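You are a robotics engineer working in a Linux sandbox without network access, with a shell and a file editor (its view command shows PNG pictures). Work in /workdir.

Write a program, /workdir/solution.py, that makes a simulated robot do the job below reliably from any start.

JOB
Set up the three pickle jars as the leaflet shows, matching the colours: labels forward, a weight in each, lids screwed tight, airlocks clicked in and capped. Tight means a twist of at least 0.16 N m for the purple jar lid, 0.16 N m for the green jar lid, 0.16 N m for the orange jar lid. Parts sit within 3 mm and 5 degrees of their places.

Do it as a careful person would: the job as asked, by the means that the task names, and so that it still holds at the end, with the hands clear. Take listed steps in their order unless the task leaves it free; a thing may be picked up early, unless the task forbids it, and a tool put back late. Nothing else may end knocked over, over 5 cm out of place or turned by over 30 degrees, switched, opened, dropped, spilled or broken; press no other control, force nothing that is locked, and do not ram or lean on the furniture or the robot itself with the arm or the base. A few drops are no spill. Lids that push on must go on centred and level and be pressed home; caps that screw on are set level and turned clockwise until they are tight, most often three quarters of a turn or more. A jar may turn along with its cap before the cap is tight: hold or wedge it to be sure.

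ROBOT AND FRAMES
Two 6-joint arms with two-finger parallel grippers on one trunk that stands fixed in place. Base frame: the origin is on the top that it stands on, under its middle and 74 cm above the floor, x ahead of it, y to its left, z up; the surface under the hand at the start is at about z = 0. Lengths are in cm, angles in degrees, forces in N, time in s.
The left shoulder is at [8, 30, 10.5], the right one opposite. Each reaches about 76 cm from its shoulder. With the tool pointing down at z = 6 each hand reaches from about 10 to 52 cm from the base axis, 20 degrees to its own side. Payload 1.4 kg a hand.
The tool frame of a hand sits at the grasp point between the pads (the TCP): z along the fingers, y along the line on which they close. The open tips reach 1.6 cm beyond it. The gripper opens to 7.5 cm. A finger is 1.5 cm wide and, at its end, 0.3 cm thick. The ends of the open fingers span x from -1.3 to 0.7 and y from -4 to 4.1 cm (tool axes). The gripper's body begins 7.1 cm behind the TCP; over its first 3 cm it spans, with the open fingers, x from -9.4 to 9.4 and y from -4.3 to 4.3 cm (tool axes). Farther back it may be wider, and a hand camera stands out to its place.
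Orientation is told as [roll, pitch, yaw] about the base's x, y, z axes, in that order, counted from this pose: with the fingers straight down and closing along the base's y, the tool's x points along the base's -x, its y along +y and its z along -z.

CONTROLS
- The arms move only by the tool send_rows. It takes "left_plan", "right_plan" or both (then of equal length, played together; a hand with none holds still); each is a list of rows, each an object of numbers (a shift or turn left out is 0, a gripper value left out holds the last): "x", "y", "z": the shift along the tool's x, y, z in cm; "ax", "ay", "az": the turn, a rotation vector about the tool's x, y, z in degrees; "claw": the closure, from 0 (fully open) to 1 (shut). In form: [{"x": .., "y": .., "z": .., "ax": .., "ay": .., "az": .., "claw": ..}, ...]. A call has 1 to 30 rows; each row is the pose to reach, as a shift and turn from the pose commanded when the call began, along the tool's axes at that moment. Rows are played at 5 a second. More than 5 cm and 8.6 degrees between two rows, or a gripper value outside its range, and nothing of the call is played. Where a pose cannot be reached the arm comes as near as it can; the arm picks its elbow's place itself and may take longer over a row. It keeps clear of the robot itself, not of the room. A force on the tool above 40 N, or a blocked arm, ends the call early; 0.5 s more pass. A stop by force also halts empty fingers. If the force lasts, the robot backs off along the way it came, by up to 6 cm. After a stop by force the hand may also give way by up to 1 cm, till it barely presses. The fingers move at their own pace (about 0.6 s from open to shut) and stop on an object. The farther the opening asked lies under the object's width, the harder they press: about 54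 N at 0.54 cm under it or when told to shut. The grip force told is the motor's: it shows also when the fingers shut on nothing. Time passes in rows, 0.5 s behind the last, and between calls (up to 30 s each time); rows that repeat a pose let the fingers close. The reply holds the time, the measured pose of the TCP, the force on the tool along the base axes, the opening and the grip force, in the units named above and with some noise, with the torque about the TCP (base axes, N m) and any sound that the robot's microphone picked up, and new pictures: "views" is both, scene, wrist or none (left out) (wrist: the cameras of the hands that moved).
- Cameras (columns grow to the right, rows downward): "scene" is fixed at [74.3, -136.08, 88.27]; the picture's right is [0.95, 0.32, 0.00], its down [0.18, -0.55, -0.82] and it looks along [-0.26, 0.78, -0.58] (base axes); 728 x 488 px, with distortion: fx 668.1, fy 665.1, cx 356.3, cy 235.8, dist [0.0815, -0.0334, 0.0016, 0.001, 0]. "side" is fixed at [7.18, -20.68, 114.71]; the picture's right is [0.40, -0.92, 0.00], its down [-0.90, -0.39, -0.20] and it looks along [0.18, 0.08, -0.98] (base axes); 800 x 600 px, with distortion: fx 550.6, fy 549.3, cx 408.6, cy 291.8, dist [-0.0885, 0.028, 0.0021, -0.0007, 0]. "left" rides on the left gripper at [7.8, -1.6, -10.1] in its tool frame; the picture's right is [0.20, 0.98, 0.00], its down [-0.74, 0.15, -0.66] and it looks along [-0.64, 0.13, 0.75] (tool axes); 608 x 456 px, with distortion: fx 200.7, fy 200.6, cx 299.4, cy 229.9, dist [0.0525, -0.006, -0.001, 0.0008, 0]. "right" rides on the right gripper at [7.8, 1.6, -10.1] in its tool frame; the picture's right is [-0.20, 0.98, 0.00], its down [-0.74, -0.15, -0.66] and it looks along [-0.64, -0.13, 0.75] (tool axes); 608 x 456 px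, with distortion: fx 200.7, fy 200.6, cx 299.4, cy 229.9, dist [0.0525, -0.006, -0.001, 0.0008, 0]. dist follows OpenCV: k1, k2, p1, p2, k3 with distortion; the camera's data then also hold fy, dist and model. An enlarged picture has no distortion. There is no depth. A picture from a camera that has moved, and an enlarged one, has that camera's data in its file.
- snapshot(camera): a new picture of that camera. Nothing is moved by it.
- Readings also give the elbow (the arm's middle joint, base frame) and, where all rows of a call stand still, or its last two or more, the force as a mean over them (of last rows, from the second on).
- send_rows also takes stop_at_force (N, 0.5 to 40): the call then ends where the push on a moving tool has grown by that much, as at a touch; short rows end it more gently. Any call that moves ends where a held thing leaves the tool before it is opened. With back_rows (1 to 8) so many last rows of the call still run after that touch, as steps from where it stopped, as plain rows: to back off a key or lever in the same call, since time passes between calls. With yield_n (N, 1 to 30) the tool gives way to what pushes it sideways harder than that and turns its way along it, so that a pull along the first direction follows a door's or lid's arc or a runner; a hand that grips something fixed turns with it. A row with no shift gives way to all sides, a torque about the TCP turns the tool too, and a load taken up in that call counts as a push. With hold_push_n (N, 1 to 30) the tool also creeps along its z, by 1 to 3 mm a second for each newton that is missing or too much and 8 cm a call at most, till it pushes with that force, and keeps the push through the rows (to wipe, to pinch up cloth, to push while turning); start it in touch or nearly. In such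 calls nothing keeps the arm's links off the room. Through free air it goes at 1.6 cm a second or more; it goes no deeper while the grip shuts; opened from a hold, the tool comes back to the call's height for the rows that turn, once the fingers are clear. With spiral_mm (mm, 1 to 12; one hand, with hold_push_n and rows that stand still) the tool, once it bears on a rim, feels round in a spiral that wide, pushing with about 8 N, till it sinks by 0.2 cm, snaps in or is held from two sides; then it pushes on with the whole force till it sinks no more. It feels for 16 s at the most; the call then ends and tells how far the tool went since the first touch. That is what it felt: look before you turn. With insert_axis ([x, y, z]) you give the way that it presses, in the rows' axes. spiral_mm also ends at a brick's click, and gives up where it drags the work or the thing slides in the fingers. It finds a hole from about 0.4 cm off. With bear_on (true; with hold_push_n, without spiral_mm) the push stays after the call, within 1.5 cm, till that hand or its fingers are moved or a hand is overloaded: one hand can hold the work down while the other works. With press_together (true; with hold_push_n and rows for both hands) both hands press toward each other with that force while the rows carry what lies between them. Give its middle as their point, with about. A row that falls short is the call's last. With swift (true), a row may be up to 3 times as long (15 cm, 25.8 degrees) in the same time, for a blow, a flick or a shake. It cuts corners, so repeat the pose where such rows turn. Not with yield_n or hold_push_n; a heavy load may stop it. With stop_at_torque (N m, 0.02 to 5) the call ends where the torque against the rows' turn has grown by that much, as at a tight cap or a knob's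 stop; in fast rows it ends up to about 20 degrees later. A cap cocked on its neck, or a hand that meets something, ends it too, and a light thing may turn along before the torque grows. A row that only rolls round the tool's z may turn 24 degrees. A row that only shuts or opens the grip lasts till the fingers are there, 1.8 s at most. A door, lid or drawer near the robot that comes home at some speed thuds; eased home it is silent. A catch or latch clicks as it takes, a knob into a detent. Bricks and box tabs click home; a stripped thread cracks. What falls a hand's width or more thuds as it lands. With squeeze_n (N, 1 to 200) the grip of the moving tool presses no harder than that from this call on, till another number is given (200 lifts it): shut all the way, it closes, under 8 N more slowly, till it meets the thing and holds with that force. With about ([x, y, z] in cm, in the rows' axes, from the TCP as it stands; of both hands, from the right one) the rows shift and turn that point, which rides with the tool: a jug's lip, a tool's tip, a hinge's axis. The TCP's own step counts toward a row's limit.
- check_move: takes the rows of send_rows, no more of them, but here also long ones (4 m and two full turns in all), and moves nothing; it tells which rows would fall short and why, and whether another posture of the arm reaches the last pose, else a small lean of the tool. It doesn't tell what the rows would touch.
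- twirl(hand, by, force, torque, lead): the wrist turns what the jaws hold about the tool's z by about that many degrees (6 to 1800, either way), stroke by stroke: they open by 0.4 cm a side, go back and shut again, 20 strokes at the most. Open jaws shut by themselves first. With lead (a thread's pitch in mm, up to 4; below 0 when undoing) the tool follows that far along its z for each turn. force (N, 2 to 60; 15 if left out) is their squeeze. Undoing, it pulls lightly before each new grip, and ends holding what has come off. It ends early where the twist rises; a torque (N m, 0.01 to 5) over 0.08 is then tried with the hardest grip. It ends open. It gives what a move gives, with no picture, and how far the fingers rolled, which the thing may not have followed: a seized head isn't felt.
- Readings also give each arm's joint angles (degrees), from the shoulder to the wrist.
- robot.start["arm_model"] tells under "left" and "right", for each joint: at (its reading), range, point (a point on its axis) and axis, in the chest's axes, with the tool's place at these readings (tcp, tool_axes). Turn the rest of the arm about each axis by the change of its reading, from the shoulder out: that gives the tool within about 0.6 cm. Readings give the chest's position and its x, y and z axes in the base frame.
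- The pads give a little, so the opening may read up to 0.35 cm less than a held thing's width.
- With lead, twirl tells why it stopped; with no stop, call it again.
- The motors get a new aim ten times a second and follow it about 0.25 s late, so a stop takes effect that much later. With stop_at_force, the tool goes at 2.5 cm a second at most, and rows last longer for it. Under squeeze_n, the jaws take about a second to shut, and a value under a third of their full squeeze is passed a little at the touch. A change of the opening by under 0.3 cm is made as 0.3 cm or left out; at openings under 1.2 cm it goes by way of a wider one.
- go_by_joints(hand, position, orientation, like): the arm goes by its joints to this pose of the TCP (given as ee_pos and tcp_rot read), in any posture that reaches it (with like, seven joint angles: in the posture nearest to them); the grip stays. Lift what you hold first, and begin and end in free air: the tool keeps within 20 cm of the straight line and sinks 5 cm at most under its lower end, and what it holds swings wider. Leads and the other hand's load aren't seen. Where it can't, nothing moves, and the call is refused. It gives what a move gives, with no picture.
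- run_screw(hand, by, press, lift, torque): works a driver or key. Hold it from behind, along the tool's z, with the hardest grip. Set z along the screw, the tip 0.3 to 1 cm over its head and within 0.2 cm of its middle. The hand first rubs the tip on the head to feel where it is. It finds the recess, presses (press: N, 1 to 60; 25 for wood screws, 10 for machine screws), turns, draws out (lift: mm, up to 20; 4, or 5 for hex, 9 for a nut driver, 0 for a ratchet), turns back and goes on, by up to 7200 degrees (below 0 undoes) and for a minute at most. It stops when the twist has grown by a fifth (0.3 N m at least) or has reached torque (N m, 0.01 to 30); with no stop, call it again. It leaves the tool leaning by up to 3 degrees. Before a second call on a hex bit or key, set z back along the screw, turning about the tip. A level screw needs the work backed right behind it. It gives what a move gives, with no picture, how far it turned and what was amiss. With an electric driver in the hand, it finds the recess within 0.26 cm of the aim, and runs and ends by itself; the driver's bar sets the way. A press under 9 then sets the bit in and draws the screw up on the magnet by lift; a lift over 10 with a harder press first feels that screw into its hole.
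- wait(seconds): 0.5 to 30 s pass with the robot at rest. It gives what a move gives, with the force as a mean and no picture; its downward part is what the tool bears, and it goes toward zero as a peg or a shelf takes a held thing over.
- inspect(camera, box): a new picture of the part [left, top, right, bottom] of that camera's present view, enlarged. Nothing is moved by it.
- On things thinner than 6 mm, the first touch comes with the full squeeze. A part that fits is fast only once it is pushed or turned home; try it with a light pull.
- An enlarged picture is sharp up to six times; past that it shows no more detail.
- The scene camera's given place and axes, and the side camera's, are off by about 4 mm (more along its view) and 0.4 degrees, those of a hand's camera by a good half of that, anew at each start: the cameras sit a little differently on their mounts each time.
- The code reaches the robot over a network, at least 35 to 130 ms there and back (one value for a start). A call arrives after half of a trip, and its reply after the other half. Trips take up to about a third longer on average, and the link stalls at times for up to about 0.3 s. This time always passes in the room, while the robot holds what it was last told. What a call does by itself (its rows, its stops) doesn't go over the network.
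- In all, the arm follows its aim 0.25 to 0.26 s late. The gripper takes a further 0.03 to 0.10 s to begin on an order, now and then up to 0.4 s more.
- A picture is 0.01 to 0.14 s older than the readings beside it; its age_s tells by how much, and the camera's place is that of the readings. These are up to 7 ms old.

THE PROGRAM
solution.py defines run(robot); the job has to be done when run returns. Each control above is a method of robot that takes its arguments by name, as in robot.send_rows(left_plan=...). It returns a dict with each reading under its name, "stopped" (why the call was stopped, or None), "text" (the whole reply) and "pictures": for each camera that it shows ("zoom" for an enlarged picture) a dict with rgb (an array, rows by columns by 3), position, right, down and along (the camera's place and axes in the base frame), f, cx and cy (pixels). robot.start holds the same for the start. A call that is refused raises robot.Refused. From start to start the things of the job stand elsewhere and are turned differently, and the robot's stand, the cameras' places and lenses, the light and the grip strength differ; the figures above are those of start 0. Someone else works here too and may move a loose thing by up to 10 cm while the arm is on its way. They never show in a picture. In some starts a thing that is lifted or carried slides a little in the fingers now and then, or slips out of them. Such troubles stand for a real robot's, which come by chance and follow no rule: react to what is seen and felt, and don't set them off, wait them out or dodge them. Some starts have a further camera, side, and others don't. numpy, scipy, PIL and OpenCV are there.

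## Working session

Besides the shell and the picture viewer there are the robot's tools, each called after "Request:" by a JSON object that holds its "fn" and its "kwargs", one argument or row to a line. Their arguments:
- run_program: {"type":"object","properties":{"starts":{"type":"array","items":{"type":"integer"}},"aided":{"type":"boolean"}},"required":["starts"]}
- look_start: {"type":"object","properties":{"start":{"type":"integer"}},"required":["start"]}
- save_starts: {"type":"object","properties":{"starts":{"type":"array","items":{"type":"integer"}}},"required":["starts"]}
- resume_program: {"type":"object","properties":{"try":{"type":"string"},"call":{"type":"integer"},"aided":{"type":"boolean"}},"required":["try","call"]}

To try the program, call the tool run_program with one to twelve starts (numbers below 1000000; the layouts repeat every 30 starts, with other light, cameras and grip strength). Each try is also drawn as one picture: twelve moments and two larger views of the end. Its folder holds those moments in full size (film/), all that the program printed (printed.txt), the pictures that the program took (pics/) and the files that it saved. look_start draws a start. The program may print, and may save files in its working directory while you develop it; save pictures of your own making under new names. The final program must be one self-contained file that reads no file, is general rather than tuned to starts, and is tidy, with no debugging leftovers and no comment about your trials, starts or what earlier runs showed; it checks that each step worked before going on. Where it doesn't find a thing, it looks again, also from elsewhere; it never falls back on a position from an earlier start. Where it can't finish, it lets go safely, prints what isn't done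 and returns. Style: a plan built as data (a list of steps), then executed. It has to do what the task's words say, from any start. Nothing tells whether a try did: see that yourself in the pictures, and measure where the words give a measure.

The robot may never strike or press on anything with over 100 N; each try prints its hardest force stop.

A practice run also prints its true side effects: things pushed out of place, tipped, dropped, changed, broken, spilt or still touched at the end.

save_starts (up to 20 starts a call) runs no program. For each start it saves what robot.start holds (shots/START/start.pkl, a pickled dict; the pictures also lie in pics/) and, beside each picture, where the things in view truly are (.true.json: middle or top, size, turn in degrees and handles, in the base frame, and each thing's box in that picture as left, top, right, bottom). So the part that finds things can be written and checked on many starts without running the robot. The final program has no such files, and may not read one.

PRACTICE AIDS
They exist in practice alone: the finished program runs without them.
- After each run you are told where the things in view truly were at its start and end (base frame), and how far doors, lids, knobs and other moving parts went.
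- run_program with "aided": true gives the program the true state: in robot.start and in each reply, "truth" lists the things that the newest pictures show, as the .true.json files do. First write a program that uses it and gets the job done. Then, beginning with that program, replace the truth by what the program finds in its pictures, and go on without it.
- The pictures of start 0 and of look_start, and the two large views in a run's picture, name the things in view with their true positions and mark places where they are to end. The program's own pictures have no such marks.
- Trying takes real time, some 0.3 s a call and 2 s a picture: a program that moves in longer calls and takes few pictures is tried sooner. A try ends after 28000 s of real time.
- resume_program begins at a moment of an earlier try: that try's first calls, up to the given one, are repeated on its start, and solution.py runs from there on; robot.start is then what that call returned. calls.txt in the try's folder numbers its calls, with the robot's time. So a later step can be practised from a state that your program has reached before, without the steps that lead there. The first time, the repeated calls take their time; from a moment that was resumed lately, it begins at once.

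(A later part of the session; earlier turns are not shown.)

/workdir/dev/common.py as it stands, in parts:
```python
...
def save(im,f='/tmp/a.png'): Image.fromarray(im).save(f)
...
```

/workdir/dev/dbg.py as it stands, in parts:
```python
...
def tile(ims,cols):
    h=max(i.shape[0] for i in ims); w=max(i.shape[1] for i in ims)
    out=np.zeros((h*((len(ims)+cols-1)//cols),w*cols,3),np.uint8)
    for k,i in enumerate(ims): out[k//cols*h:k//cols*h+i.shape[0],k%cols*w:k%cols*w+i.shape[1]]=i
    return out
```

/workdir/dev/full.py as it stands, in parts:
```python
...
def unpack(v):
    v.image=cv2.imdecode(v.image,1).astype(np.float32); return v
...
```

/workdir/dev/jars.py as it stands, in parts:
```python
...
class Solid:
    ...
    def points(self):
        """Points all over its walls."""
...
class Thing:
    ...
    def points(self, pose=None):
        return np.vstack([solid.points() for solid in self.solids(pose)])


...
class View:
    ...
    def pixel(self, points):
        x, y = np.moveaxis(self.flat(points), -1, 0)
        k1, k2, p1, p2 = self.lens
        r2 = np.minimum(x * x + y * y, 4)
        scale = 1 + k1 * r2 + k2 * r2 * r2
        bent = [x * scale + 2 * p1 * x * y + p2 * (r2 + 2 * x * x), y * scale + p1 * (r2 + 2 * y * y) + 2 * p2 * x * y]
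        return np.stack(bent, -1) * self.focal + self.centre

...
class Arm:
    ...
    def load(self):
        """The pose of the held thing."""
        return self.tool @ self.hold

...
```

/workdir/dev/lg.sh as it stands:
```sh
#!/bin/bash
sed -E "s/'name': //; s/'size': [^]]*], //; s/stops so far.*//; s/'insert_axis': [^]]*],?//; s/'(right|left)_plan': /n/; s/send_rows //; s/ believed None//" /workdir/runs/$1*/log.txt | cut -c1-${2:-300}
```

```bash
cd /workdir; dev/lg.sh 025_start29 250 | grep -v 'identify.* NO' | awk -F'[][]' '$2>=86 && $2<=270' | grep -v BAD | cut -c1-230 | head -230
```

```text
[86] == lay_out
[86] CHECKPOINT 01_86
[86] cpu 61
[86] == seat_jar orange
[86] == put_in jar orange
[88]   measure orange jar ok q 0.65 vis 1.00  moved [ 0.   0.1 -0.1  0.1 -0.1  0.4] at [ 19.04 -16.14   4.54] lean 0.2 err [ 1.24 -0.64 -0.16] tilt 0 yaw 166.0 -14 side labels [-0.2  0.   0.   0. ]
[89]   measure orange jar ok q 0.82 vis 0.53  moved [-0.   0.1 -0.1 -0.   0.   0.6] at [ 19.07 -16.01   4.61] lean 0.2 err [ 1.27 -0.51 -0.09] tilt 0 yaw 166.0 -13 scene labels [-0.2  0.   0.   0. ]
[90] {n23} t 106.3 pos [17.99, -20.99, 12.68] F [0.7, -0.5, -0.3] T [-0.03, -0.01, -0.03] w 7.5 0.0
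[91] {n1} t 107.1 pos [17.91, -20.61, 12.68] F [1.1, -1.0, 0.7] T [-0.06, 0.0, 0.0] w 7.5 0.1
[92]   measure orange jar ok q 0.74 vis 0.79  moved [-0.3  0.3 -0.1 -0.   0.  -2.1] at [ 18.86 -15.63   4.59] lean 0.2 err [ 1.06 -0.13 -0.11] tilt 0 yaw 166.0 -15 right labels [-1.2  0.   0.   0. ]
[93] {n30} t 114.3 pos [12.43, -15.58, 17.47] F [0.8, -0.5, -0.3] T [0.04, 0.03, 0.03] w 7.5 0.1
[94] {n12} t 117.3 pos [11.84, -16.99, 11.46] F [-2.0, 0.3, 0.6] T [0.01, -0.02, -0.01] w 7.5 0.0
[95]   measure orange jar ok q 0.69 vis 1.00  moved [ 0.4 -0.2  0.2  0.   0.   0.5] at [ 19.23 -15.89   4.86] lean 0.2 err [ 1.43 -0.39  0.16] tilt 0 yaw 166.0 -15 right labels [-1.2  0.   0.  -1. ]
[96] {n30} t 124.8 pos [15.58, -20.22, 19.65] F [-0.9, 1.5, 0.7] T [0.03, -0.02, 0.01] w 7.5 0.1
[97] {n30} t 131.4 pos [25.6, -27.18, 17.82] F [-0.1, -1.1, 1.1] T [-0.02, 0.04, -0.01] w 7.5 0.1
[98] {n8} t 133.6 pos [20.69, -18.13, 10.46] F [0.9, 1.0, 0.9] T [-0.03, 0.01, -0.03] w 7.5 0.1
[99]   measure orange jar ok q 0.74 vis 0.75  moved [-0.7 -0.  -0.1 -0.   0.   1.5] at [ 18.57 -15.74   4.62] lean 0.1 err [ 0.77 -0.24 -0.08] tilt 0 yaw 166.0 -13 right labels [-1.4 -1.   0.  -1. ]
[99] == pick orange jar@[ 18.57 -15.74   3.98] Move(right cost 7.0 via to [ 36. -52.   0.] tilts [20.02 20.  ])
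[100] {n30} t 142.3 pos [16.74, -18.23, 15.55] F [1.2, 0.7, 0.8] T [0.0, 0.03, 0.01] w 7.5 0.0
[101] {n12} t 145.3 pos [17.19, -15.9, 12.76] F [1.5, 0.3, 1.5] T [0.03, 0.06, 0.0] w 7.5 0.1
[102]   measure orange jar ok q 0.68 vis 1.00  moved [-0.7  0.1  0.  -0.   0.  -1.3] at [ 19.19 -15.98   4.69] lean 0.1 err [ 1.39 -0.48 -0.01] tilt 0 yaw 166.0 166 right labels [ 0.  -1.9 -1.4 -1. ]
[103] {n2, 'stop_at_force': 9.0} t 147.0 pos [17.68, -16.17, 12.38] F [-1.2, 0.7, 1.1] T [0.0, 0.0, -0.01] w 7.5 0.0
[104]   measure orange jar ok q 0.67 vis 1.00  moved [-0.1  0.1  0.   0.   0.   0.2] at [ 19.22 -16.05   4.72] lean 0.1 err [ 1.42 -0.55  0.02] tilt 0 yaw 166.0 166 right labels [ 0.  -2.7 -1.4 -1. ]
[105] {n13, 'stop_at_force': 9.0} t 150.7 pos [17.82, -16.2, 6.14] F [0.2, -0.4, 0.1] T [-0.03, -0.01, -0.01] w 7.5 0.0
[106] {n1, 'stop_at_force': 9.0} t 151.5 pos [17.72, -16.29, 5.65] F [0.4, 0.6, 0.4] T [-0.02, -0.02, 0.01] w 7.5 0.1
[107] {n5, 'squeeze_n': 50} t 153.3 pos [17.75, -16.18, 5.65] F [-0.29, -0.43, 0.06] T [0.06, -0.07, -0.02] w 5.58 51.1
[108] {n3} t 154.5 pos [17.69, -16.44, 8.36] F [0.0, 0.1, -3.6] T [0.03, -0.03, 0.01] w 5.58 50.8
[109] {n1} t 155.2 pos [17.63, -16.0, 8.69] F [-0.5, -2.2, -3.5] T [0.01, 0.05, -0.01] w 5.58 50.8
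[110]   measure_held orange jar ok q 0.66 vis 0.65  moved [ 0.   0.1  0.   0.3  0.8 -0.3] at [ 18.98 -15.87   7.8 ] lean 0.9 err [ 1.38 -0.47  0.1 ] tilt 0 yaw 166.0 166 right labels [ 0.  -2.7 -1.4 -1. ]
[110] == put_down right arr(1, 4, 4)
[111] {n30} t 162.3 pos [35.28, -50.77, 15.03] F [-2.2, 1.9, -4.2] T [-0.05, 0.06, -0.02] w 5.58 50.8
[112] {n4} t 163.7 pos [35.46, -50.71, 8.87] F [0.9, 0.2, -1.9] T [0.01, 0.02, 0.02] w 5.58 51.3
[113]   measure_held orange jar ok q 0.76 vis 0.64  moved [ 0.  -0.  -0.   0.2 -0.1 -0.5] at [ 36.11 -51.91   7.68] lean 0.1 err [ 1.01 -0.81 -0.12] tilt 1 yaw -149.0 -150 right labels [ 0.  -2.7 -1.4 -1. ]
[114] {n5, 'stop_at_force': 9.0} t 165.6 pos [35.25, -50.87, 6.39] F [1.0, -0.5, -1.9] T [0.01, 0.03, -0.01] w 5.58 50.8
[115] {n6, 'hold_push_n': 2, } t 167.4 pos [35.23, -50.92, 5.97] F [0.11, 0.04, -1.91] T [0.01, 0.03, -0.05] w 5.58 50.5
[116] {n2} t 168.6 pos [35.38, -50.94, 5.85] F [1.75, -1.22, -0.24] T [-0.04, 0.05, -0.01] w 7.18 0.0
[117] {n7} t 170.6 pos [35.35, -51.04, 12.79] F [-1.3, 1.2, -0.8] T [-0.05, 0.0, -0.03] w 7.18 0.1
[118]    ~ jar of carrots [35.1, -51.1, 7.8] -> [34.8, -51.1, 4.7] yaw -149.0 -148.0 tilt 0
[118]   measure orange jar ok q 0.67 vis 1.00  moved [ 0.3 -0.1 -0.1  0.1  0.   1.3] at [ 35.63 -52.04   4.58] lean 0.1 err [ 0.83 -0.94 -0.12] tilt 0 yaw -148.0 -149 right labels [ 0.  -3.5 -1.4 -1. ]
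[120] == pick orange jar@[ 35.63 -52.04   4.  ] Move(right cost 3.0 final to [ 44.99 -27.78   3.  ] tilts [20.09 20.  ])
[121] {n2} t 173.2 pos [35.36, -50.94, 12.79] F [0.85, -0.73, 0.22] T [-0.02, -0.03, 0.01] w 7.49 0.1
[122] {n23} t 178.4 pos [35.21, -50.4, 12.61] F [2.2, -2.0, 0.7] T [0.04, 0.01, -0.02] w 7.49 0.0
[123]   measure orange jar ok q 0.68 vis 1.00  moved [ 0.1  0.2 -0.1  0.  -0.1  0.6] at [ 35.63 -52.25   4.57] lean 0.2 err [ 0.83 -1.15 -0.13] tilt 0 yaw -148.0 -148 right labels [-0.4 -3.5 -1.4 -1. ]
[124] {n1, 'stop_at_force': 9.0} t 179.8 pos [35.24, -50.71, 12.55] F [1.3, -0.1, 0.2] T [-0.01, 0.01, -0.03] w 7.49 0.1
[125]   measure orange jar ok q 0.68 vis 1.00  moved [ 0.1  0.1 -0.1  0.1 -0.1 -0.2] at [ 35.58 -52.35   4.56] lean 0.3 err [ 0.78 -1.25 -0.14] tilt 0 yaw -148.0 -148 right labels [-0.9 -3.5 -1.4 -1. ]
[126] {n13, 'stop_at_force': 9.0} t 183.5 pos [35.03, -50.93, 6.27] F [0.3, 0.9, 0.6] T [0.04, -0.01, -0.03] w 7.49 0.0
[127] {n2, 'stop_at_force': 9.0} t 184.4 pos [35.13, -51.0, 5.61] F [-0.1, -1.4, 1.2] T [0.02, 0.02, -0.01] w 7.49 0.1
[128] {n1, 'stop_at_force': 9.0} t 185.2 pos [35.13, -50.89, 5.57] F [0.1, 0.1, 1.3] T [0.02, 0.02, -0.01] w 7.49 0.0
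[129] {n5, 'squeeze_n': 50} t 187.0 pos [35.06, -50.96, 5.49] F [-1.09, 0.67, 1.23] T [0.04, -0.08, -0.04] w 5.58 51.7
[130] {n4} t 188.4 pos [35.06, -50.87, 8.02] F [0.6, 0.1, -4.5] T [0.03, 0.0, 0.02] w 5.58 50.9
[131] {n1} t 189.2 pos [35.09, -51.0, 8.52] F [1.6, -0.9, -2.8] T [0.03, 0.0, -0.02] w 5.58 51.2
[132]   measure_held orange jar ok q 0.79 vis 0.63  moved [ 0.1  0.1  0.   0.9 -0.9 -0.4] at [ 35.54 -52.48   7.6 ] lean 1.6 err [ 0.74 -1.28 -0.1 ] tilt 0 yaw -148.0 -149 right labels [-0.9 -3.5 -1.4 -1. ]
[133] {n20} t 194.3 pos [43.24, -27.31, 10.1] F [1.9, 0.0, -2.0] T [0.0, 0.07, -0.02] w 5.58 51.5
[134] {n1} t 195.1 pos [43.64, -27.4, 10.32] F [1.0, 0.1, -2.0] T [-0.02, 0.03, -0.01] w 5.58 50.5
[135]   measure_held orange jar ok q 0.67 vis 0.64  moved [ 0.  -0.1 -0.1  0.5 -0.1 -0.3] at [ 44.96 -27.98   9.21] lean 0.7 err [ 1.26 -0.78 -0.19] tilt 0 yaw -45.0 -46 right labels [-0.9 -3.5 -1.4 -1. ]
[136]   sight_rack rack ok q 0.67 vis 0.62  moved [ 0.   0.  -0.1  0.1 -0.1  0. ] at [ 38.   -20.63   1.12] lean 0.2 right
[137] {n3, 'stop_at_force': 9.0} t 196.9 pos [43.77, -27.24, 9.02] F [-2.8, 0.7, -4.1] T [0.01, -0.02, 0.01] w 5.58 51.2
[138] {n1, 'stop_at_force': 9.0} t 197.7 pos [43.78, -27.24, 9.03] F [-1.4, 0.0, -2.2] T [0.0, -0.01, 0.01] w 5.58 51.6
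[139] {n1, 'stop_at_force': 9.0} t 198.5 pos [43.61, -27.32, 8.75] F [3.6, 0.8, -2.8] T [0.01, 0.01, -0.01] w 5.58 51.3
[140]   measure_held orange jar ok q 0.68 vis 0.63  moved [-0.  -0.1  0.1 -0.7  0.1  0. ] at [ 44.85 -27.87   7.73] lean 0.7 err [ 1.15 -0.67 -0.17] tilt 1 yaw -45.0 -46 right labels [-0.9 -3.5 -1.4 -1. ]
[141]   sight_rack rack ok q 0.65 vis 0.61  moved [-0.1  0.1 -0.   0.2 -0.1  0.1] at [ 37.92 -20.56   1.18] lean 0.2 right
[142] {n1, 'stop_at_force': 9.0} t 199.8 pos [43.6, -27.31, 8.77] F [2.6, -0.1, -1.9] T [0.01, 0.04, 0.02] w 5.58 50.7
[143] {n1, 'stop_at_force': 9.0} t 200.6 pos [43.66, -27.28, 8.81] F [2.6, 0.3, -2.9] T [-0.02, 0.05, -0.01] w 5.58 50.9
[144] {n1, 'stop_at_force': 9.0} t 201.3 pos [43.71, -27.24, 8.96] F [-0.3, 0.6, -3.5] T [-0.03, -0.01, 0.0] w 5.58 51.1
[145] {n1, 'stop_at_force': 9.0} t 202.1 pos [43.59, -27.2, 8.85] F [3.4, -0.9, -2.9] T [-0.04, 0.0, 0.03] w 5.58 51.0
[146]   measure_held orange jar ok q 0.65 vis 0.63  moved [ 0.  -0.1  0.   0.2  0.  -0.1] at [ 44.82 -27.84   7.82] lean 0.3 err [ 1.12 -0.74 -0.18] tilt 0 yaw -45.0 -45 right labels [-0.9 -3.5 -1.4 -1. ]
[147] {n1, 'stop_at_force': 9.0} t 203.3 pos [43.63, -27.11, 8.89] F [-1.4, 0.5, -3.8] T [0.04, 0.0, 0.02] w 5.58 51.2
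[148] {n4, 'stop_at_force': 9.0} t 204.7 pos [43.73, -27.01, 7.26] F [-0.5, 0.2, -1.5] T [0.03, 0.04, 0.01] w 5.58 50.7
[149] {n1, 'stop_at_force': 9.0} t 205.4 pos [43.68, -27.01, 7.11] F [1.9, 0.2, -2.0] T [0.03, 0.05, 0.0] w 5.58 51.5
[150] {n6, 'hold_push_n': 3, } t 207.2 pos [43.66, -27.04, 6.47] F [0.6, 0.41, -1.51] T [0.0, -0.01, 0.0] w 5.58 51.1
[151] {n2} t 208.4 pos [43.67, -27.02, 6.38] F [-1.45, -0.01, -0.49] T [-0.01, 0.0, 0.01] w 7.18 0.0
[152] {n7} t 210.4 pos [43.91, -26.97, 13.58] F [-3.5, -0.3, -2.3] T [-0.02, 0.0, 0.02] w 7.18 0.0
[153]    ~ jar of carrots [43.7, -27.1, 8.0] -> [43.8, -26.9, 5.5] yaw -45.0 -45.0 tilt 0
[153]   measure orange jar ok q 0.61 vis 1.00  moved [-0.1  0.1 -0.2  0.5 -0.2 -0. ] at [ 44.8  -27.67   5.28] lean 0.5 err [ 1.   -0.77 -0.22] tilt 0 yaw -45.0 -45 right labels [-0.5 -3.5 -1.4 -1. ]
[154]   measure orange jar ok q 0.66 vis 0.50  moved [ 0.1  0.4  0.   3.3 -0.5 -0. ] at [ 44.98 -27.72   5.51] lean 3.4 err [ 1.18 -0.82  0.01] tilt 0 yaw -45.0 -45 side labels [-0.1 -0.3 -0.1 -0.1]
[155]   measure orange jar ok q 0.41 vis 0.88  moved [-0.2  0.3 -0.   2.4  1.8  7.4] at [ 44.95 -27.75   5.49] lean 3.0 err [ 1.15 -0.85 -0.01] tilt 0 yaw -45.0 -38 scene labels [-0.2 -0.8 -0.1 -0.1]
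[156] {n10} t 214.6 pos [38.85, -32.69, 11.37] F [-0.2, -0.4, 1.1] T [0.01, 0.07, -0.01] w 7.18 0.1
[157]   measure orange jar ok q 0.63 vis 1.00  moved [ 0.  -0.1 -0.3  0.2 -0.1  0.8] at [ 44.83 -27.86   5.22] lean 0.2 err [ 1.03 -0.96 -0.28] tilt 0 yaw -45.0 -45 right labels [ 0.3 -0.8 -0.1 -0.1]
[158] {n25} t 220.9 pos [38.43, -22.21, 10.51] F [-1.3, -1.1, -1.6] T [0.05, 0.01, 0.04] w 7.18 0.0
[159]   measure orange jar ok q 0.57 vis 1.00  moved [-0.1 -0.   0.1 -0.1  0.  -0.1] at [ 44.82 -27.76   5.56] lean 0.1 err [ 1.02 -0.86  0.06] tilt 0 yaw -45.0 -46 right labels [ 0.3 -0.8 -0.1 -1.1]
[160] {n5} t 223.2 pos [39.73, -21.34, 10.89] F [-1.3, -2.0, -0.9] T [0.02, 0.05, 0.01] w 7.18 0.0
[161]   measure orange jar ok q 0.50 vis 1.00  moved [ 0.3 -0.1 -0.1 -0.4 -0.9  1.1] at [ 44.98 -27.97   5.4 ] lean 0.9 err [ 1.18 -1.07 -0.1 ] tilt 0 yaw -45.0 -44 right labels [ 0.3 -0.8 -0.1 -2.1]
[161] CHECKPOINT 02_161
[161] cpu 75
[161] == seat_jar green
[161] == put_in jar green
[164]   measure green jar ok q 0.44 vis 1.00  moved [-0.1 -0.3 -0.2  0.1 -0.1  2.4] at [ 22.31 -25.58   4.47] lean 0.1 err [ 1.11 -0.68 -0.23] tilt 0 yaw -57.0 33 side labels [-1.  0.  0.  0.]
[165]   measure green jar ok q 0.60 vis 1.00  moved [ 0.1  0.1 -0.1  0.   0.  -1.8] at [ 22.34 -25.41   4.57] lean 0.1 err [ 1.14 -0.51 -0.13] tilt 0 yaw -57.0 31 scene labels [-2.  0.  0.  0.]
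[166] {n30} t 232.4 pos [23.54, -32.05, 13.53] F [1.1, 0.2, 0.7] T [-0.02, -0.01, -0.03] w 7.18 0.1
[167] {n15} t 236.0 pos [20.46, -28.75, 9.58] F [0.7, 1.2, 1.4] T [0.0, -0.01, 0.02] w 7.18 0.0
[168]   measure green jar ok q 0.59 vis 1.00  moved [-0.2  0.2 -0.1  0.   0.   3.1] at [ 22.1  -25.33   4.56] lean 0.1 err [ 0.9  -0.43 -0.14] tilt 0 yaw -57.0 34 right labels [-2.6  0.   0.   0.5]
[169] {n30} t 243.4 pos [23.69, -23.81, 19.16] F [0.0, 0.1, -1.5] T [0.02, 0.0, 0.05] w 7.18 0.1
[170] {n27} t 249.3 pos [18.07, -22.75, 9.3] F [0.5, -0.4, 1.3] T [-0.01, 0.01, 0.03] w 7.18 0.2
[171]   measure green jar ok q 0.67 vis 1.00  moved [-0.  -0.4  0.1  0.   0.  -1.2] at [ 22.3  -25.67   4.74] lean 0.1 err [ 1.1  -0.77  0.04] tilt 0 yaw -57.0 33 right labels [-2.6  0.  -1.   0.5]
[172] {n1} t 250.8 pos [18.12, -22.8, 9.08] F [-1.1, 1.8, 1.2] T [0.02, -0.05, 0.01] w 7.18 0.1
[173]   measure green jar ok q 0.67 vis 1.00  moved [-0.1 -0.1  0.   0.   0.  -0.4] at [ 22.29 -25.79   4.71] lean 0.2 err [ 1.09 -0.89  0.01] tilt 0 yaw -57.0 33 right labels [-2.6  0.  -2.   0.5]
[173] == pick green jar@[ 22.29 -25.79   3.98] Move(right cost 3.7 final to [ 37.88 -20.67   3.  ] tilts [19.86 20.  ])
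[174] {n2} t 252.4 pos [18.08, -22.79, 9.03] F [0.13, -0.27, -0.04] T [-0.03, 0.0, 0.0] w 7.49 0.1
[175] {n15} t 256.1 pos [21.01, -25.33, 12.49] F [0.9, 2.6, 1.5] T [-0.01, 0.02, -0.03] w 7.49 0.1
[176]   measure green jar ok q 0.67 vis 1.00  moved [ 0.  -0.1 -0.1 -0.  -0.  -0.2] at [ 22.26 -25.83   4.56] lean 0.1 err [ 1.06 -0.93 -0.14] tilt 0 yaw -57.0 -57 right labels [ 0.5 -2.6  0.  -2.4]
[177]   measure green jar ok q 0.67 vis 1.00  moved [-0.   0.  -0.1 -0.1 -0.   0.2] at [ 22.26 -25.82   4.58] lean 0.2 err [ 1.06 -0.92 -0.12] tilt 0 yaw -57.0 -57 right labels [ 0.5 -2.6  0.  -2.8]
[178] {n13, 'stop_at_force': 9.0} t 260.4 pos [21.09, -25.16, 6.16] F [0.7, -0.1, 0.2] T [-0.02, -0.02, 0.02] w 7.49 0.0
[179] {n2, 'stop_at_force': 9.0} t 261.4 pos [21.07, -25.14, 5.61] F [0.9, 0.3, 1.2] T [-0.04, -0.03, -0.02] w 7.49 0.0
[180] {n5, 'squeeze_n': 50} t 263.1 pos [21.06, -25.07, 5.51] F [0.15, -0.53, 0.34] T [0.07, -0.06, 0.01] w 5.58 51.3
[181] {n4} t 264.5 pos [21.16, -25.07, 8.33] F [-0.9, 0.2, -4.0] T [-0.03, -0.04, -0.01] w 5.58 50.5
[182]   measure_held green jar ok q 0.66 vis 0.64  moved [-0.1 -0.1  0.1 -0.4 -0.8 -0.5] at [ 22.26 -25.69   7.46] lean 0.9 err [ 1.06 -0.89 -0.04] tilt 0 yaw -57.0 -58 right labels [ 0.5 -2.6  0.  -2.8]
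[183] {n12} t 268.0 pos [36.4, -20.01, 10.46] F [0.5, 0.3, -3.2] T [-0.02, -0.01, 0.0] w 5.58 51.2
[184] {n1} t 268.8 pos [36.64, -20.04, 10.18] F [0.1, 0.0, -2.3] T [0.0, 0.02, -0.02] w 5.58 50.8
[185]   measure_held green jar ok q 0.69 vis 0.65  moved [ 0.1 -0.  -0.1 -0.6 -3.  -0.3] at [ 37.71 -20.62   9.13] lean 3.0 err [ 1.21 -1.02 -0.27] tilt 1 yaw -45.0 -45 right labels [ 0.5 -2.6  0.  -2.8]
[186]   sight_rack rack ok q 0.89 vis 0.27  moved [ 0.  -0.1  0.  -0.  -0.  -0.1] at [ 37.87 -20.73   1.23] lean 0.1 right
[187] {n3, 'stop_at_force': 9.0} t 270.5 pos [36.98, -20.21, 8.98] F [-0.9, -0.2, -2.1] T [-0.01, -0.01, -0.04] w 5.58 51.3
[188] {n1, 'stop_at_force': 9.0} t 271.3 pos [36.95, -20.12, 8.85] F [-0.4, -1.0, -3.3] T [0.0, -0.01, -0.03] w 5.58 51.0
[189]   measure_held green jar ok q 0.68 vis 0.65  moved [-0.2  0.   0.1  0.2  3.2 -0.2] at [ 38.01 -20.72   7.85] lean 3.2 err [ 1.11 -0.92 -0.15] tilt 4 yaw -45.0 -45 right labels [ 0.5 -2.6  0.  -2.8]
[190]   sight_rack rack ok q 0.92 vis 0.26  moved [-0.1  0.  -0.  -0.   0.2  0. ] at [ 37.79 -20.59   1.2 ] lean 0.2 right
[191] {n1, 'stop_at_force': 9.0} t 272.7 pos [36.73, -20.08, 8.61] F [0.2, -0.6, -2.9] T [0.05, 0.03, -0.02] w 5.58 50.7
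[192] {n1, 'stop_at_force': 9.0} t 273.5 pos [36.71, -20.07, 8.63] F [2.8, 0.5, -3.2] T [0.01, 0.02, 0.06] w 5.58 51.2
[193] {n1, 'stop_at_force': 9.0} t 274.3 pos [36.7, -20.02, 8.63] F [-0.9, 0.1, -3.2] T [0.04, 0.04, 0.02] w 5.58 51.2
[194]   measure_held green jar ok q 0.65 vis 0.63  moved [-0.   0.   0.   0.1  0.9 -0.2] at [ 37.9  -20.64   7.69] lean 1.1 err [ 1.3  -0.84 -0.11] tilt 1 yaw -45.0 -46 right labels [ 0.5 -2.6  0.  -2.8]
[195] {n4, 'stop_at_force': 9.0} t 276.0 pos [36.73, -19.92, 7.32] F [0.9, -1.0, -2.3] T [0.01, 0.04, 0.01] w 5.58 51.3
[196] {n1, 'stop_at_force': 9.0} t 276.9 pos [36.69, -20.0, 7.02] F [1.8, -0.1, -1.9] T [0.01, 0.01, 0.02] w 5.58 50.9
[197] {n6, 'hold_push_n': 3, } t 278.7 pos [36.66, -20.06, 6.39] F [0.53, 0.08, -1.79] T [0.02, 0.04, -0.02] w 5.58 51.5
[198] {n2} t 279.9 pos [36.78, -19.99, 6.4] F [-1.63, -0.84, -0.9] T [0.01, 0.01, 0.04] w 7.18 0.0
[199] {n8} t 282.1 pos [36.79, -19.94, 13.26] F [0.2, -0.2, -1.2] T [0.02, -0.02, -0.03] w 7.18 0.1
[200]    ~ jar of beans [36.6, -19.8, 7.8] -> [36.7, -19.8, 5.5] yaw -45.0 -45.0 tilt 0
[200]   measure green jar ok q 0.58 vis 1.00  moved [ 0.1 -0.1 -0.1 -0.2 -0.7 -0.6] at [ 37.87 -20.71   5.36] lean 0.7 err [ 1.17 -0.91 -0.14] tilt 0 yaw -45.0 -46 right labels [ 0.5 -2.6  0.  -2. ]
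[201]   measure green jar NO q 0.62 vis 0.11  moved [ 0.   1.2  0.  -0.1  0.   0.6] at [ 38.76 -19.86   5.5 ] lean 0.1 err [ 2.06 -0.06  0.  ] tilt 0 yaw -45.0 -45 side labels [ 0.1 -0.3  0.  -0.2]
[202]   measure green jar ok q 0.39 vis 0.66  moved [ 0.1  0.  -0.1 -0.4 -1.  -3.7] at [ 37.98 -20.67   5.44] lean 1.1 err [ 1.28 -0.87 -0.06] tilt 0 yaw -45.0 -49 scene labels [ 0.4 -1.3  0.  -0.2]
[203] {n27} t 289.5 pos [31.73, -25.4, 11.11] F [1.1, -1.6, 1.3] T [0.0, 0.03, 0.0] w 7.18 0.0
[204]   measure green jar ok q 0.52 vis 1.00  moved [ 0.1  0.3 -0.2 -0.6 -0.5 -1. ] at [ 38.19 -20.4    5.29] lean 0.8 err [ 1.49 -0.6  -0.21] tilt 0 yaw -45.0 -46 right labels [ 0.9 -1.3  0.  -0.2]
[204] CHECKPOINT 03_204
[204] cpu 83
[204] == seat_jar purple
[204] == put_in jar purple
[207]   measure purple jar ok q 0.37 vis 1.00  moved [-0.2 -0.  -0.1  0.1 -0.   4.3] at [10.45  4.96  4.37] lean 0.1 err [ 1.35 -0.54 -0.33] tilt 0 yaw 56.0 57 side labels [0.6 0.  0.  0. ]
[208]   measure purple jar NO q 0.00 vis 0.00  moved [-0.  0.  0. -0. -0.  0.] at [10.45  4.96  4.49] lean 0.1 err [ 1.35 -0.54 -0.21] tilt 0 yaw 56.0 57 scene labels [0.6 0.  0.  0. ]
[209] {n20} t 296.3 pos [10.24, -3.31, 9.99] F [1.6, -0.3, 1.8] T [-0.04, 0.03, 0.07] w 7.18 0.0
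[210]   measure purple jar ok q 0.48 vis 1.00  moved [ 0.6  0.7  0.6  0.  -0.  -7.3] at [10.19  5.8   5.13] lean 0.1 err [1.09 0.3  0.43] tilt 0 yaw 56.0 49 right labels [ 0.7  0.   0.  -0.3]
[210] == pick purple jar@[10.19  5.8   3.79] Move(right cost 3.1 final to [ 30.89 -13.53   3.  ] tilts [20.1 20. ])
[211] {n2} t 298.0 pos [10.3, -3.3, 9.85] F [-0.41, -0.96, -0.21] T [-0.02, 0.01, -0.01] w 7.49 0.0
[212] {n30} t 304.6 pos [11.26, 14.13, 24.82] F [1.1, 4.0, 2.7] T [-0.05, -0.01, 0.03] w 7.49 0.0
[213] {n9} t 307.0 pos [9.51, 4.8, 12.62] F [1.0, 2.2, 0.7] T [-0.01, -0.01, 0.03] w 7.49 0.1
[214]   measure purple jar ok q 0.58 vis 1.00  moved [-0.3 -0.1  0.5  0.  -0.   7. ] at [10.07  5.44  5.02] lean 0.2 err [ 0.97 -0.06  0.32] tilt 0 yaw 56.0 56 right labels [ 0.3  0.   0.  -0.3]
[216]   measure purple jar ok q 0.46 vis 0.29  moved [-0.2  0.6  0.   0.  -0.  -0.7] at [9.5  5.62 4.49] lean 0.2 err [ 0.4   0.12 -0.21] tilt 0 yaw 56.0 56 side labels [ 0.1  0.   0.  -0.1]
[217]   measure purple jar ok q 0.47 vis 0.95  moved [ 0.3 -0.9 -0.1  0.   0.  -2.9] at [10.46  5.37  4.35] lean 0.2 err [ 1.36 -0.13 -0.35] tilt 0 yaw 56.0 53 scene labels [ 0.6  0.   0.  -0.8]
[217] == pick purple jar@[10.46  5.37  3.79] Move(right cost 3.4 final to [ 30.89 -13.53   3.  ] tilts [15.14 15.  ])
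[218] {n1} t 310.1 pos [9.58, 4.37, 12.61] F [-0.1, -3.4, -1.5] T [0.03, 0.02, -0.01] w 7.49 0.0
[219]   measure purple jar ok q 0.60 vis 1.00  moved [-0.2  0.3  0.5  0.  -0.   3.8] at [10.08  5.44  4.96] lean 0.2 err [ 0.98 -0.06  0.26] tilt 0 yaw 56.0 57 right labels [ 0.3  0.   0.  -0.8]
[220] {n1, 'stop_at_force': 9.0} t 311.5 pos [9.47, 4.29, 12.78] F [-0.1, -2.7, -1.2] T [0.03, -0.01, -0.03] w 7.49 0.1
[221] {n1, 'stop_at_force': 9.0} t 312.3 pos [9.51, 4.22, 12.9] F [0.4, 0.1, -1.1] T [0.03, 0.0, 0.01] w 7.49 0.0
[222]   measure purple jar ok q 0.55 vis 1.00  moved [ 0.   0.   0.5  0.  -0.1 -0.5] at [10.06  5.47  4.99] lean 0.3 err [ 0.96 -0.03  0.29] tilt 0 yaw 56.0 56 right labels [-0.1  0.   0.  -0.8]
[223] {n13, 'stop_at_force': 9.0} t 315.9 pos [9.26, 4.31, 6.99] F [0.9, 0.8, 0.3] T [-0.03, 0.0, 0.04] w 7.49 0.1
[224] {n1, 'stop_at_force': 9.0} t 316.7 pos [9.35, 4.4, 6.47] F [0.7, 1.6, 1.0] T [0.0, 0.01, 0.05] w 7.49 0.0
[225] {n1, 'stop_at_force': 9.0} t 317.5 pos [9.36, 4.36, 6.31] F [-0.2, -0.1, 0.4] T [-0.05, 0.01, 0.01] w 7.49 0.0
[226] {n1, 'stop_at_force': 9.0} t 318.3 pos [9.36, 4.26, 6.17] F [0.1, 1.4, 0.6] T [-0.04, 0.03, -0.01] w 7.49 0.1
[227] {n5, 'squeeze_n': 50} t 320.1 pos [9.37, 4.27, 6.17] F [-0.16, -0.53, 0.21] T [0.07, -0.01, 0.01] w 5.58 50.8
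[228] {n3} t 321.3 pos [9.43, 4.27, 8.76] F [-0.6, -1.9, -3.7] T [-0.03, 0.02, -0.02] w 5.58 51.2
[229] {n1} t 322.1 pos [9.38, 4.28, 9.12] F [0.4, 2.0, -3.6] T [0.01, 0.03, 0.0] w 5.58 51.4
[230]   measure_held purple jar ok q 0.49 vis 0.70  moved [ 0.1  0.3 -0.4 -0.3 -0.2 -0.2] at [9.83 5.66 7.51] lean 0.3 err [ 0.83  0.26 -0.09] tilt 0 yaw 56.0 56 right labels [-0.1  0.   0.  -0.8]
[231] {n18} t 326.7 pos [28.97, -13.77, 10.73] F [2.4, 0.8, -1.4] T [-0.01, 0.06, 0.01] w 5.58 50.7
[232]   measure_held purple jar ok q 0.46 vis 0.82  moved [ 0.1  0.6 -0.8  6.4  0.4 -0.1] at [ 30.89 -13.59   8.36] lean 6.1 err [ 1.89 -0.29 -1.44] tilt 1 yaw -44.0 -45 right labels [-0.1  0.   0.  -0.8]
[233]   sight_rack rack ok q 0.56 vis 0.41  moved [-0.1  0.2  0.1  0.3  0.   0.1] at [ 38.03 -20.46   1.27] lean 0.3 right
[234] {n2, 'stop_at_force': 9.0} t 328.2 pos [29.14, -13.38, 10.56] F [-1.8, -2.4, -4.6] T [0.08, -0.03, 0.04] w 5.58 50.8
[235] {n1, 'stop_at_force': 9.0} t 329.0 pos [29.19, -13.42, 10.41] F [-2.2, -2.1, -4.2] T [0.02, -0.01, -0.02] w 5.58 51.3
[236]   measure_held purple jar ok q 0.51 vis 0.79  moved [ 0.1  0.1  0.6  2.6 -1.3  0. ] at [ 30.87 -13.47   8.49] lean 3.2 err [ 1.67 -0.47 -0.91] tilt 5 yaw -45.0 -46 right labels [-0.1  0.   0.  -0.8]
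[237]   sight_rack rack ok q 0.59 vis 0.43  moved [-0.1  0.1  0.1  0.2 -0.1  0.1] at [ 37.9  -20.51   1.29] lean 0.2 right
[238] {n1, 'stop_at_force': 9.0} t 330.6 pos [29.39, -13.31, 10.14] F [-0.8, -0.2, -3.3] T [0.0, 0.01, 0.01] w 5.58 50.7
[239] {n1, 'stop_at_force': 9.0} t 331.4 pos [29.37, -13.29, 10.02] F [-2.3, -1.1, -3.3] T [-0.02, 0.0, -0.05] w 5.58 51.1
[240] {n1, 'stop_at_force': 9.0} t 332.2 pos [29.28, -13.29, 9.96] F [0.9, 1.7, -1.9] T [-0.05, 0.03, -0.03] w 5.58 51.2
[241] {n1, 'stop_at_force': 9.0} t 333.0 pos [29.2, -13.4, 9.92] F [1.3, 0.8, -1.7] T [0.05, 0.05, -0.02] w 5.58 50.7
[242]   measure_held purple jar ok q 0.54 vis 0.72  moved [-0.1 -0.3  0.2 -0.3 -0.5  0.3] at [ 30.41 -13.53   8.06] lean 0.6 err [ 1.31 -0.53 -0.84] tilt 8 yaw -45.0 -45 right labels [-0.1  0.   0.  -0.8]
[243] {n1, 'stop_at_force': 9.0} t 334.2 pos [29.41, -13.38, 9.8] F [0.2, 0.6, -1.6] T [0.01, 0.03, 0.0] w 5.58 51.1
[244] {n1, 'stop_at_force': 9.0} t 335.0 pos [29.46, -13.28, 9.81] F [-2.3, -2.0, -4.5] T [0.04, 0.01, -0.05] w 5.58 51.3
[245] {n1, 'stop_at_force': 9.0} t 335.8 pos [29.46, -13.27, 9.81] F [-1.2, -0.2, -3.0] T [0.01, 0.0, -0.01] w 5.58 50.7
[246] {n1, 'stop_at_force': 9.0} t 336.6 pos [29.48, -13.3, 9.82] F [0.9, 0.9, -2.3] T [0.03, 0.0, 0.0] w 5.58 50.8
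[247] {n4, 'stop_at_force': 9.0} t 337.9 pos [29.76, -13.32, 8.27] F [0.0, 0.2, -2.3] T [0.02, 0.0, -0.03] w 5.58 50.6
[248] {n1, 'stop_at_force': 9.0} t 338.7 pos [29.7, -13.35, 8.05] F [0.6, 1.5, 1.8] T [-0.12, -0.01, 0.0] w 5.58 50.7
[249] {n6, 'hold_push_n': 3, } t 340.5 pos [29.67, -13.3, 8.05] F [0.7, 0.81, 1.1] T [-0.09, 0.03, 0.06] w 5.58 50.7
[250] {n2} t 341.7 pos [29.61, -13.32, 8.0] F [1.48, 1.04, 0.36] T [0.0, 0.01, 0.01] w 7.18 0.0
[251] {n7} t 343.7 pos [29.45, -13.26, 14.85] F [0.6, -0.1, -1.4] T [0.02, 0.0, 0.0] w 7.18 0.1
[252]    ~ jar of cabbage [29.1, -13.0, 8.9] -> [30.6, -11.8, 4.9] yaw -45.0 -45.0 tilt 70
[252]   measure purple jar ok q 0.47 vis 1.00  moved [-0.4  0.2 -0.3 -0.3  2.9  1.5] at [ 30.81 -13.23   5.18] lean 2.9 err [ 0.21 -1.43  0.28] tilt 70 yaw -45.0 -44 right labels [-0.2  0.   0.  -0.8]
[253]   measure purple jar ok q 0.53 vis 0.74  moved [-0.6  0.  -0.  -3.8  8.3  3.2] at [ 31.09 -13.26   5.42] lean 9.2 err [ 0.49 -1.46  0.52] tilt 70 yaw -45.0 -43 side labels [-0.5  0.   0.  -0.3]
[254]   measure purple jar NO q 0.24 vis 0.61  moved [ 0.3  1.   0.  -0.1 -2.6 -2.5] at [ 31.56 -12.8    5.52] lean 2.6 err [ 0.96 -1.    0.62] tilt 70 yaw -45.0 -48 scene labels [-0.5  0.   0.  -0.3]
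[255] {n10} t 347.9 pos [25.63, -17.91, 12.32] F [1.1, 0.6, 1.7] T [-0.03, 0.04, -0.01] w 7.18 0.0
[256]   measure purple jar ok q 0.40 vis 1.00  moved [-0.3  0.1 -1.2 -0.1  1.3  1.6] at [ 30.74 -13.26   4.33] lean 1.3 err [ 0.14 -1.46 -0.57] tilt 70 yaw -45.0 -44 right labels [-1.5  0.   0.  -0.3]
[257] {n25} t 354.2 pos [23.19, -10.52, 10.89] F [0.2, -2.1, -1.6] T [-0.02, 0.03, -0.01] w 7.18 0.0
[258]   measure purple jar ok q 0.34 vis 1.00  moved [ 0.5  0.2  0.3  1.4 -0.1  0.7] at [ 31.23 -13.8    5.83] lean 1.4 err [ 0.63 -2.    0.93] tilt 70 yaw -45.0 -45 right labels [-1.5  0.   0.   0.7]
[258] !! seat_jar the label of the purple jar is not in front
[258] == recover
[259] wait {'seconds': 0.5} t 355.6 pos [23.19, -10.5, 10.9] F [-0.03, -1.87, -0.44] T [-0.01, 0.04, -0.03] w 7.18 0.1
[260] wait {'seconds': 0.5} t 356.7 pos [23.19, -10.5, 10.91] F [0.02, -1.28, -0.33] T [0.0, 0.02, 0.02] w 7.18 0.0
[261] {n2} t 357.7 pos [23.23, -10.59, 12.76] F [0.3, -1.1, -1.6] T [0.02, -0.02, -0.01] w 7.18 0.0
[261] == search
[261] == seat_jar purple
[261] == put_in jar purple
[263] == pick purple jar@[ 30.8  -13.48   4.8 ] Move(right cost 3.3 final to [ 30.8  -13.48   3.  ] tilts [20. 20.])
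[264] {n2} t 359.5 pos [23.25, -10.61, 12.78] F [0.17, -0.88, -0.31] T [0.02, 0.01, 0.0] w 7.49 0.0
[265] {n11} t 362.3 pos [29.45, -13.19, 13.56] F [1.8, 1.2, 0.9] T [-0.02, 0.0, 0.0] w 7.49 0.1
[266]   measure purple jar NO q 0.30 vis 1.00  moved [ 0.   2.4 -0.  -0.  -0.  -1.2] at [ 32.5  -15.21   5.45] lean 0.0 err [ 1.9  -3.41  0.55] tilt 70 yaw -45.0 -137 right labels [ 0.7 -1.5  0.   0. ]
[266] == lose purple jar@[ 30.8  -13.48   4.8 ]
[266] !! lose the purple jar is no longer where it was
[266] !! pick the purple jar is no longer where it was
[266] !! put_in the purple jar is no longer where it was
[266] !! seat_jar the purple jar is no longer where it was
[266] == recover
[267] wait {'seconds': 0.5} t 363.9 pos [29.45, -13.19, 13.55] F [1.49, 1.22, 0.8] T [0.0, -0.02, -0.03] w 7.49 0.1
[268] wait {'seconds': 0.5} t 365.0 pos [29.44, -13.19, 13.55] F [1.6, 1.19, 0.95] T [0.01, 0.01, -0.03] w 7.49 0.1
[268] == search
```

```bash
cd /workdir; cat dev/mont.py; ls runs/025_start29/fits/*jar.jpg | tr '\n' ' ' | sed 's#runs/025_start29/fits/##g' | cut -c1-1500
```

```text
import sys
from PIL import Image, ImageDraw
def mont(files,out,cols=3,w=600):
    ims=[Image.open(f).convert('RGB') for f in files]
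    h=max(int(i.height*w/i.width) for i in ims)
    rows=(len(ims)+cols-1)//cols
    W=Image.new('RGB',(cols*w,rows*h))
    for j,(i,f) in enumerate(zip(ims,files)):
        i=i.resize((w,int(i.height*w/i.width)),Image.LANCZOS)
        ImageDraw.Draw(i).text((3,3),f.split('/')[-1],fill=(255,255,0))
        W.paste(i,((j%cols)*w,(j//cols)*h))
    W.save(out)
if __name__=='__main__': mont(sys.argv[4:],sys.argv[1],int(sys.argv[2]),int(sys.argv[3]))
0032_identify_jar.jpg 0033_identify_jar.jpg 0034_identify_jar.jpg 0035_identify_jar.jpg 0037_identify_jar.jpg 0039_identify_jar.jpg 0041_identify_jar.jpg 0043_identify_jar.jpg 0045_identify_jar.jpg 0050_identify_jar.jpg 0069_identify_jar.jpg 0070_identify_jar.jpg 0072_identify_jar.jpg 0073_identify_jar.jpg 0074_identify_jar.jpg 0081_identify_jar.jpg 0082_identify_jar.jpg 0084_identify_jar.jpg 0085_identify_jar.jpg 0088_measure_jar.jpg 0089_measure_jar.jpg 0092_measure_jar.jpg 0095_measure_jar.jpg 0099_measure_jar.jpg 0102_measure_jar.jpg 0104_measure_jar.jpg 0110_measure_held_jar.jpg 0113_measure_held_jar.jpg 0118_measure_jar.jpg 0123_measure_jar.jpg 0125_measure_jar.jpg 0132_measure_held_jar.jpg 0135_measure_held_jar.jpg 0140_measure_held_jar.jpg 0146_measure_held_jar.jpg 0153_measure_jar.jpg 0154_measure_jar.jpg 0155_measure_jar.jpg 0157_measure_jar.jpg 0159_measure_jar.jpg 0161_measure_jar.jpg 0164_measure_jar.jpg 0165_measure_jar.jpg 0168_measure_jar.jpg 0171_measure_jar.jpg 0173_measure_jar.jpg 0176_measure_jar.jpg 0177_measure_jar.jpg 0182_measure_held_jar.jpg 0185_measure_held_jar.jpg 0189_measure_held_jar.jpg 0194_measure_held_jar.jpg 0200_measure_jar.jpg 0201_measure_jar.jpg 0202_measure_jar.jpg 0204_measure_jar.jpg 0207_measure_jar.jpg 0208_measure_jar.jpg 0210_measure_jar.jpg 0214_measure_jar.jpg 0216_measure_jar.jpg 0217_measure_jar.jpg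 0219_measure_jar.jpg 0222_measure_jar.jpg 0230_measure_held_jar.jpg 0232_measure_held_jar.jpg 0236_measure_held_jar.jpg 0242_meas
```

```bash
cd /workdir/runs/025_start29/fits; python ../../../dev/mont.py /tmp/a.png 3 520 0210_measure_jar.jpg 0222_measure_jar.jpg 0232_measure_held_jar.jpg 0242_measure_held_jar.jpg 0252_measure_jar.jpg 0157_measure_jar.jpg 0176_measure_jar.jpg 0189_measure_held_jar.jpg 0204_measure_jar.jpg
```

```text
(no output)
```

View /tmp/a.png

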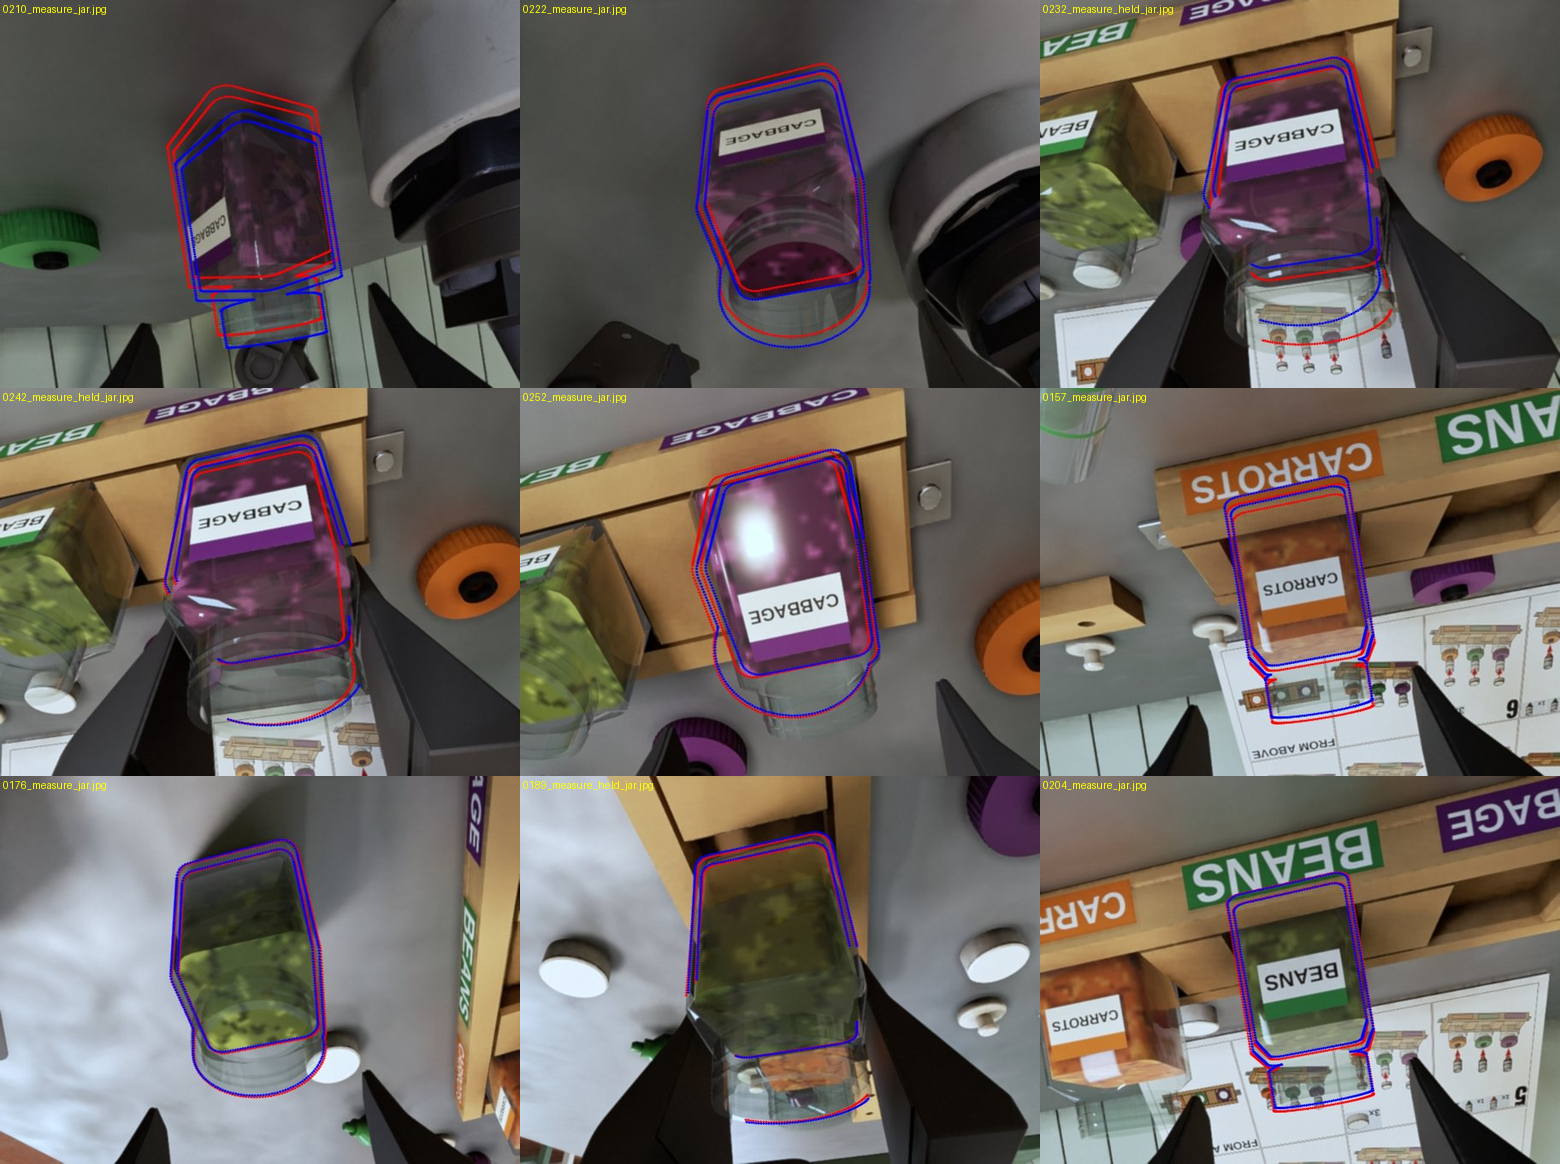

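```bash
cd /workdir/dev; cat > vw.py <<'EOF'
import sys; sys.path.insert(0,'/workdir/dev')
from full import *
import glob
def ld(run,n):
    f=glob.glob(f'/workdir/runs/{run}/fits/{n:04d}_*.pkl')[0]; v,th,start,fi,t=pickle.load(open(f,'rb')); return unpack(v),th,start,fi,t
def crop(v,th,pose,k=2,gamma=0.6,m=25):
    px=v.pixel(th.points(pose)); x0,y0=np.maximum(px.min(0)-m,0).astype(int); x1,y1=(px.max(0)+m).astype(int)
    im=(255*(np.clip(v.image,0,255)/255)**gamma).astype(np.uint8)
    return cv2.resize(im[y0:y1,x0:x1],None,fx=k,fy=k,interpolation=cv2.INTER_CUBIC)
EOF
python - <<'EOF'
from vw import *
ims=[]
for n in (222,230,232,176,135,210):
    v,th,s,f,t=ld('025_start29',n); ims.append(crop(v,th,f.pose,1.7)[::-1,::-1])
Image.fromarray(dbg.tile(ims,3)).save('/tmp/a.png')
EOF
```

```text
(no output)
```

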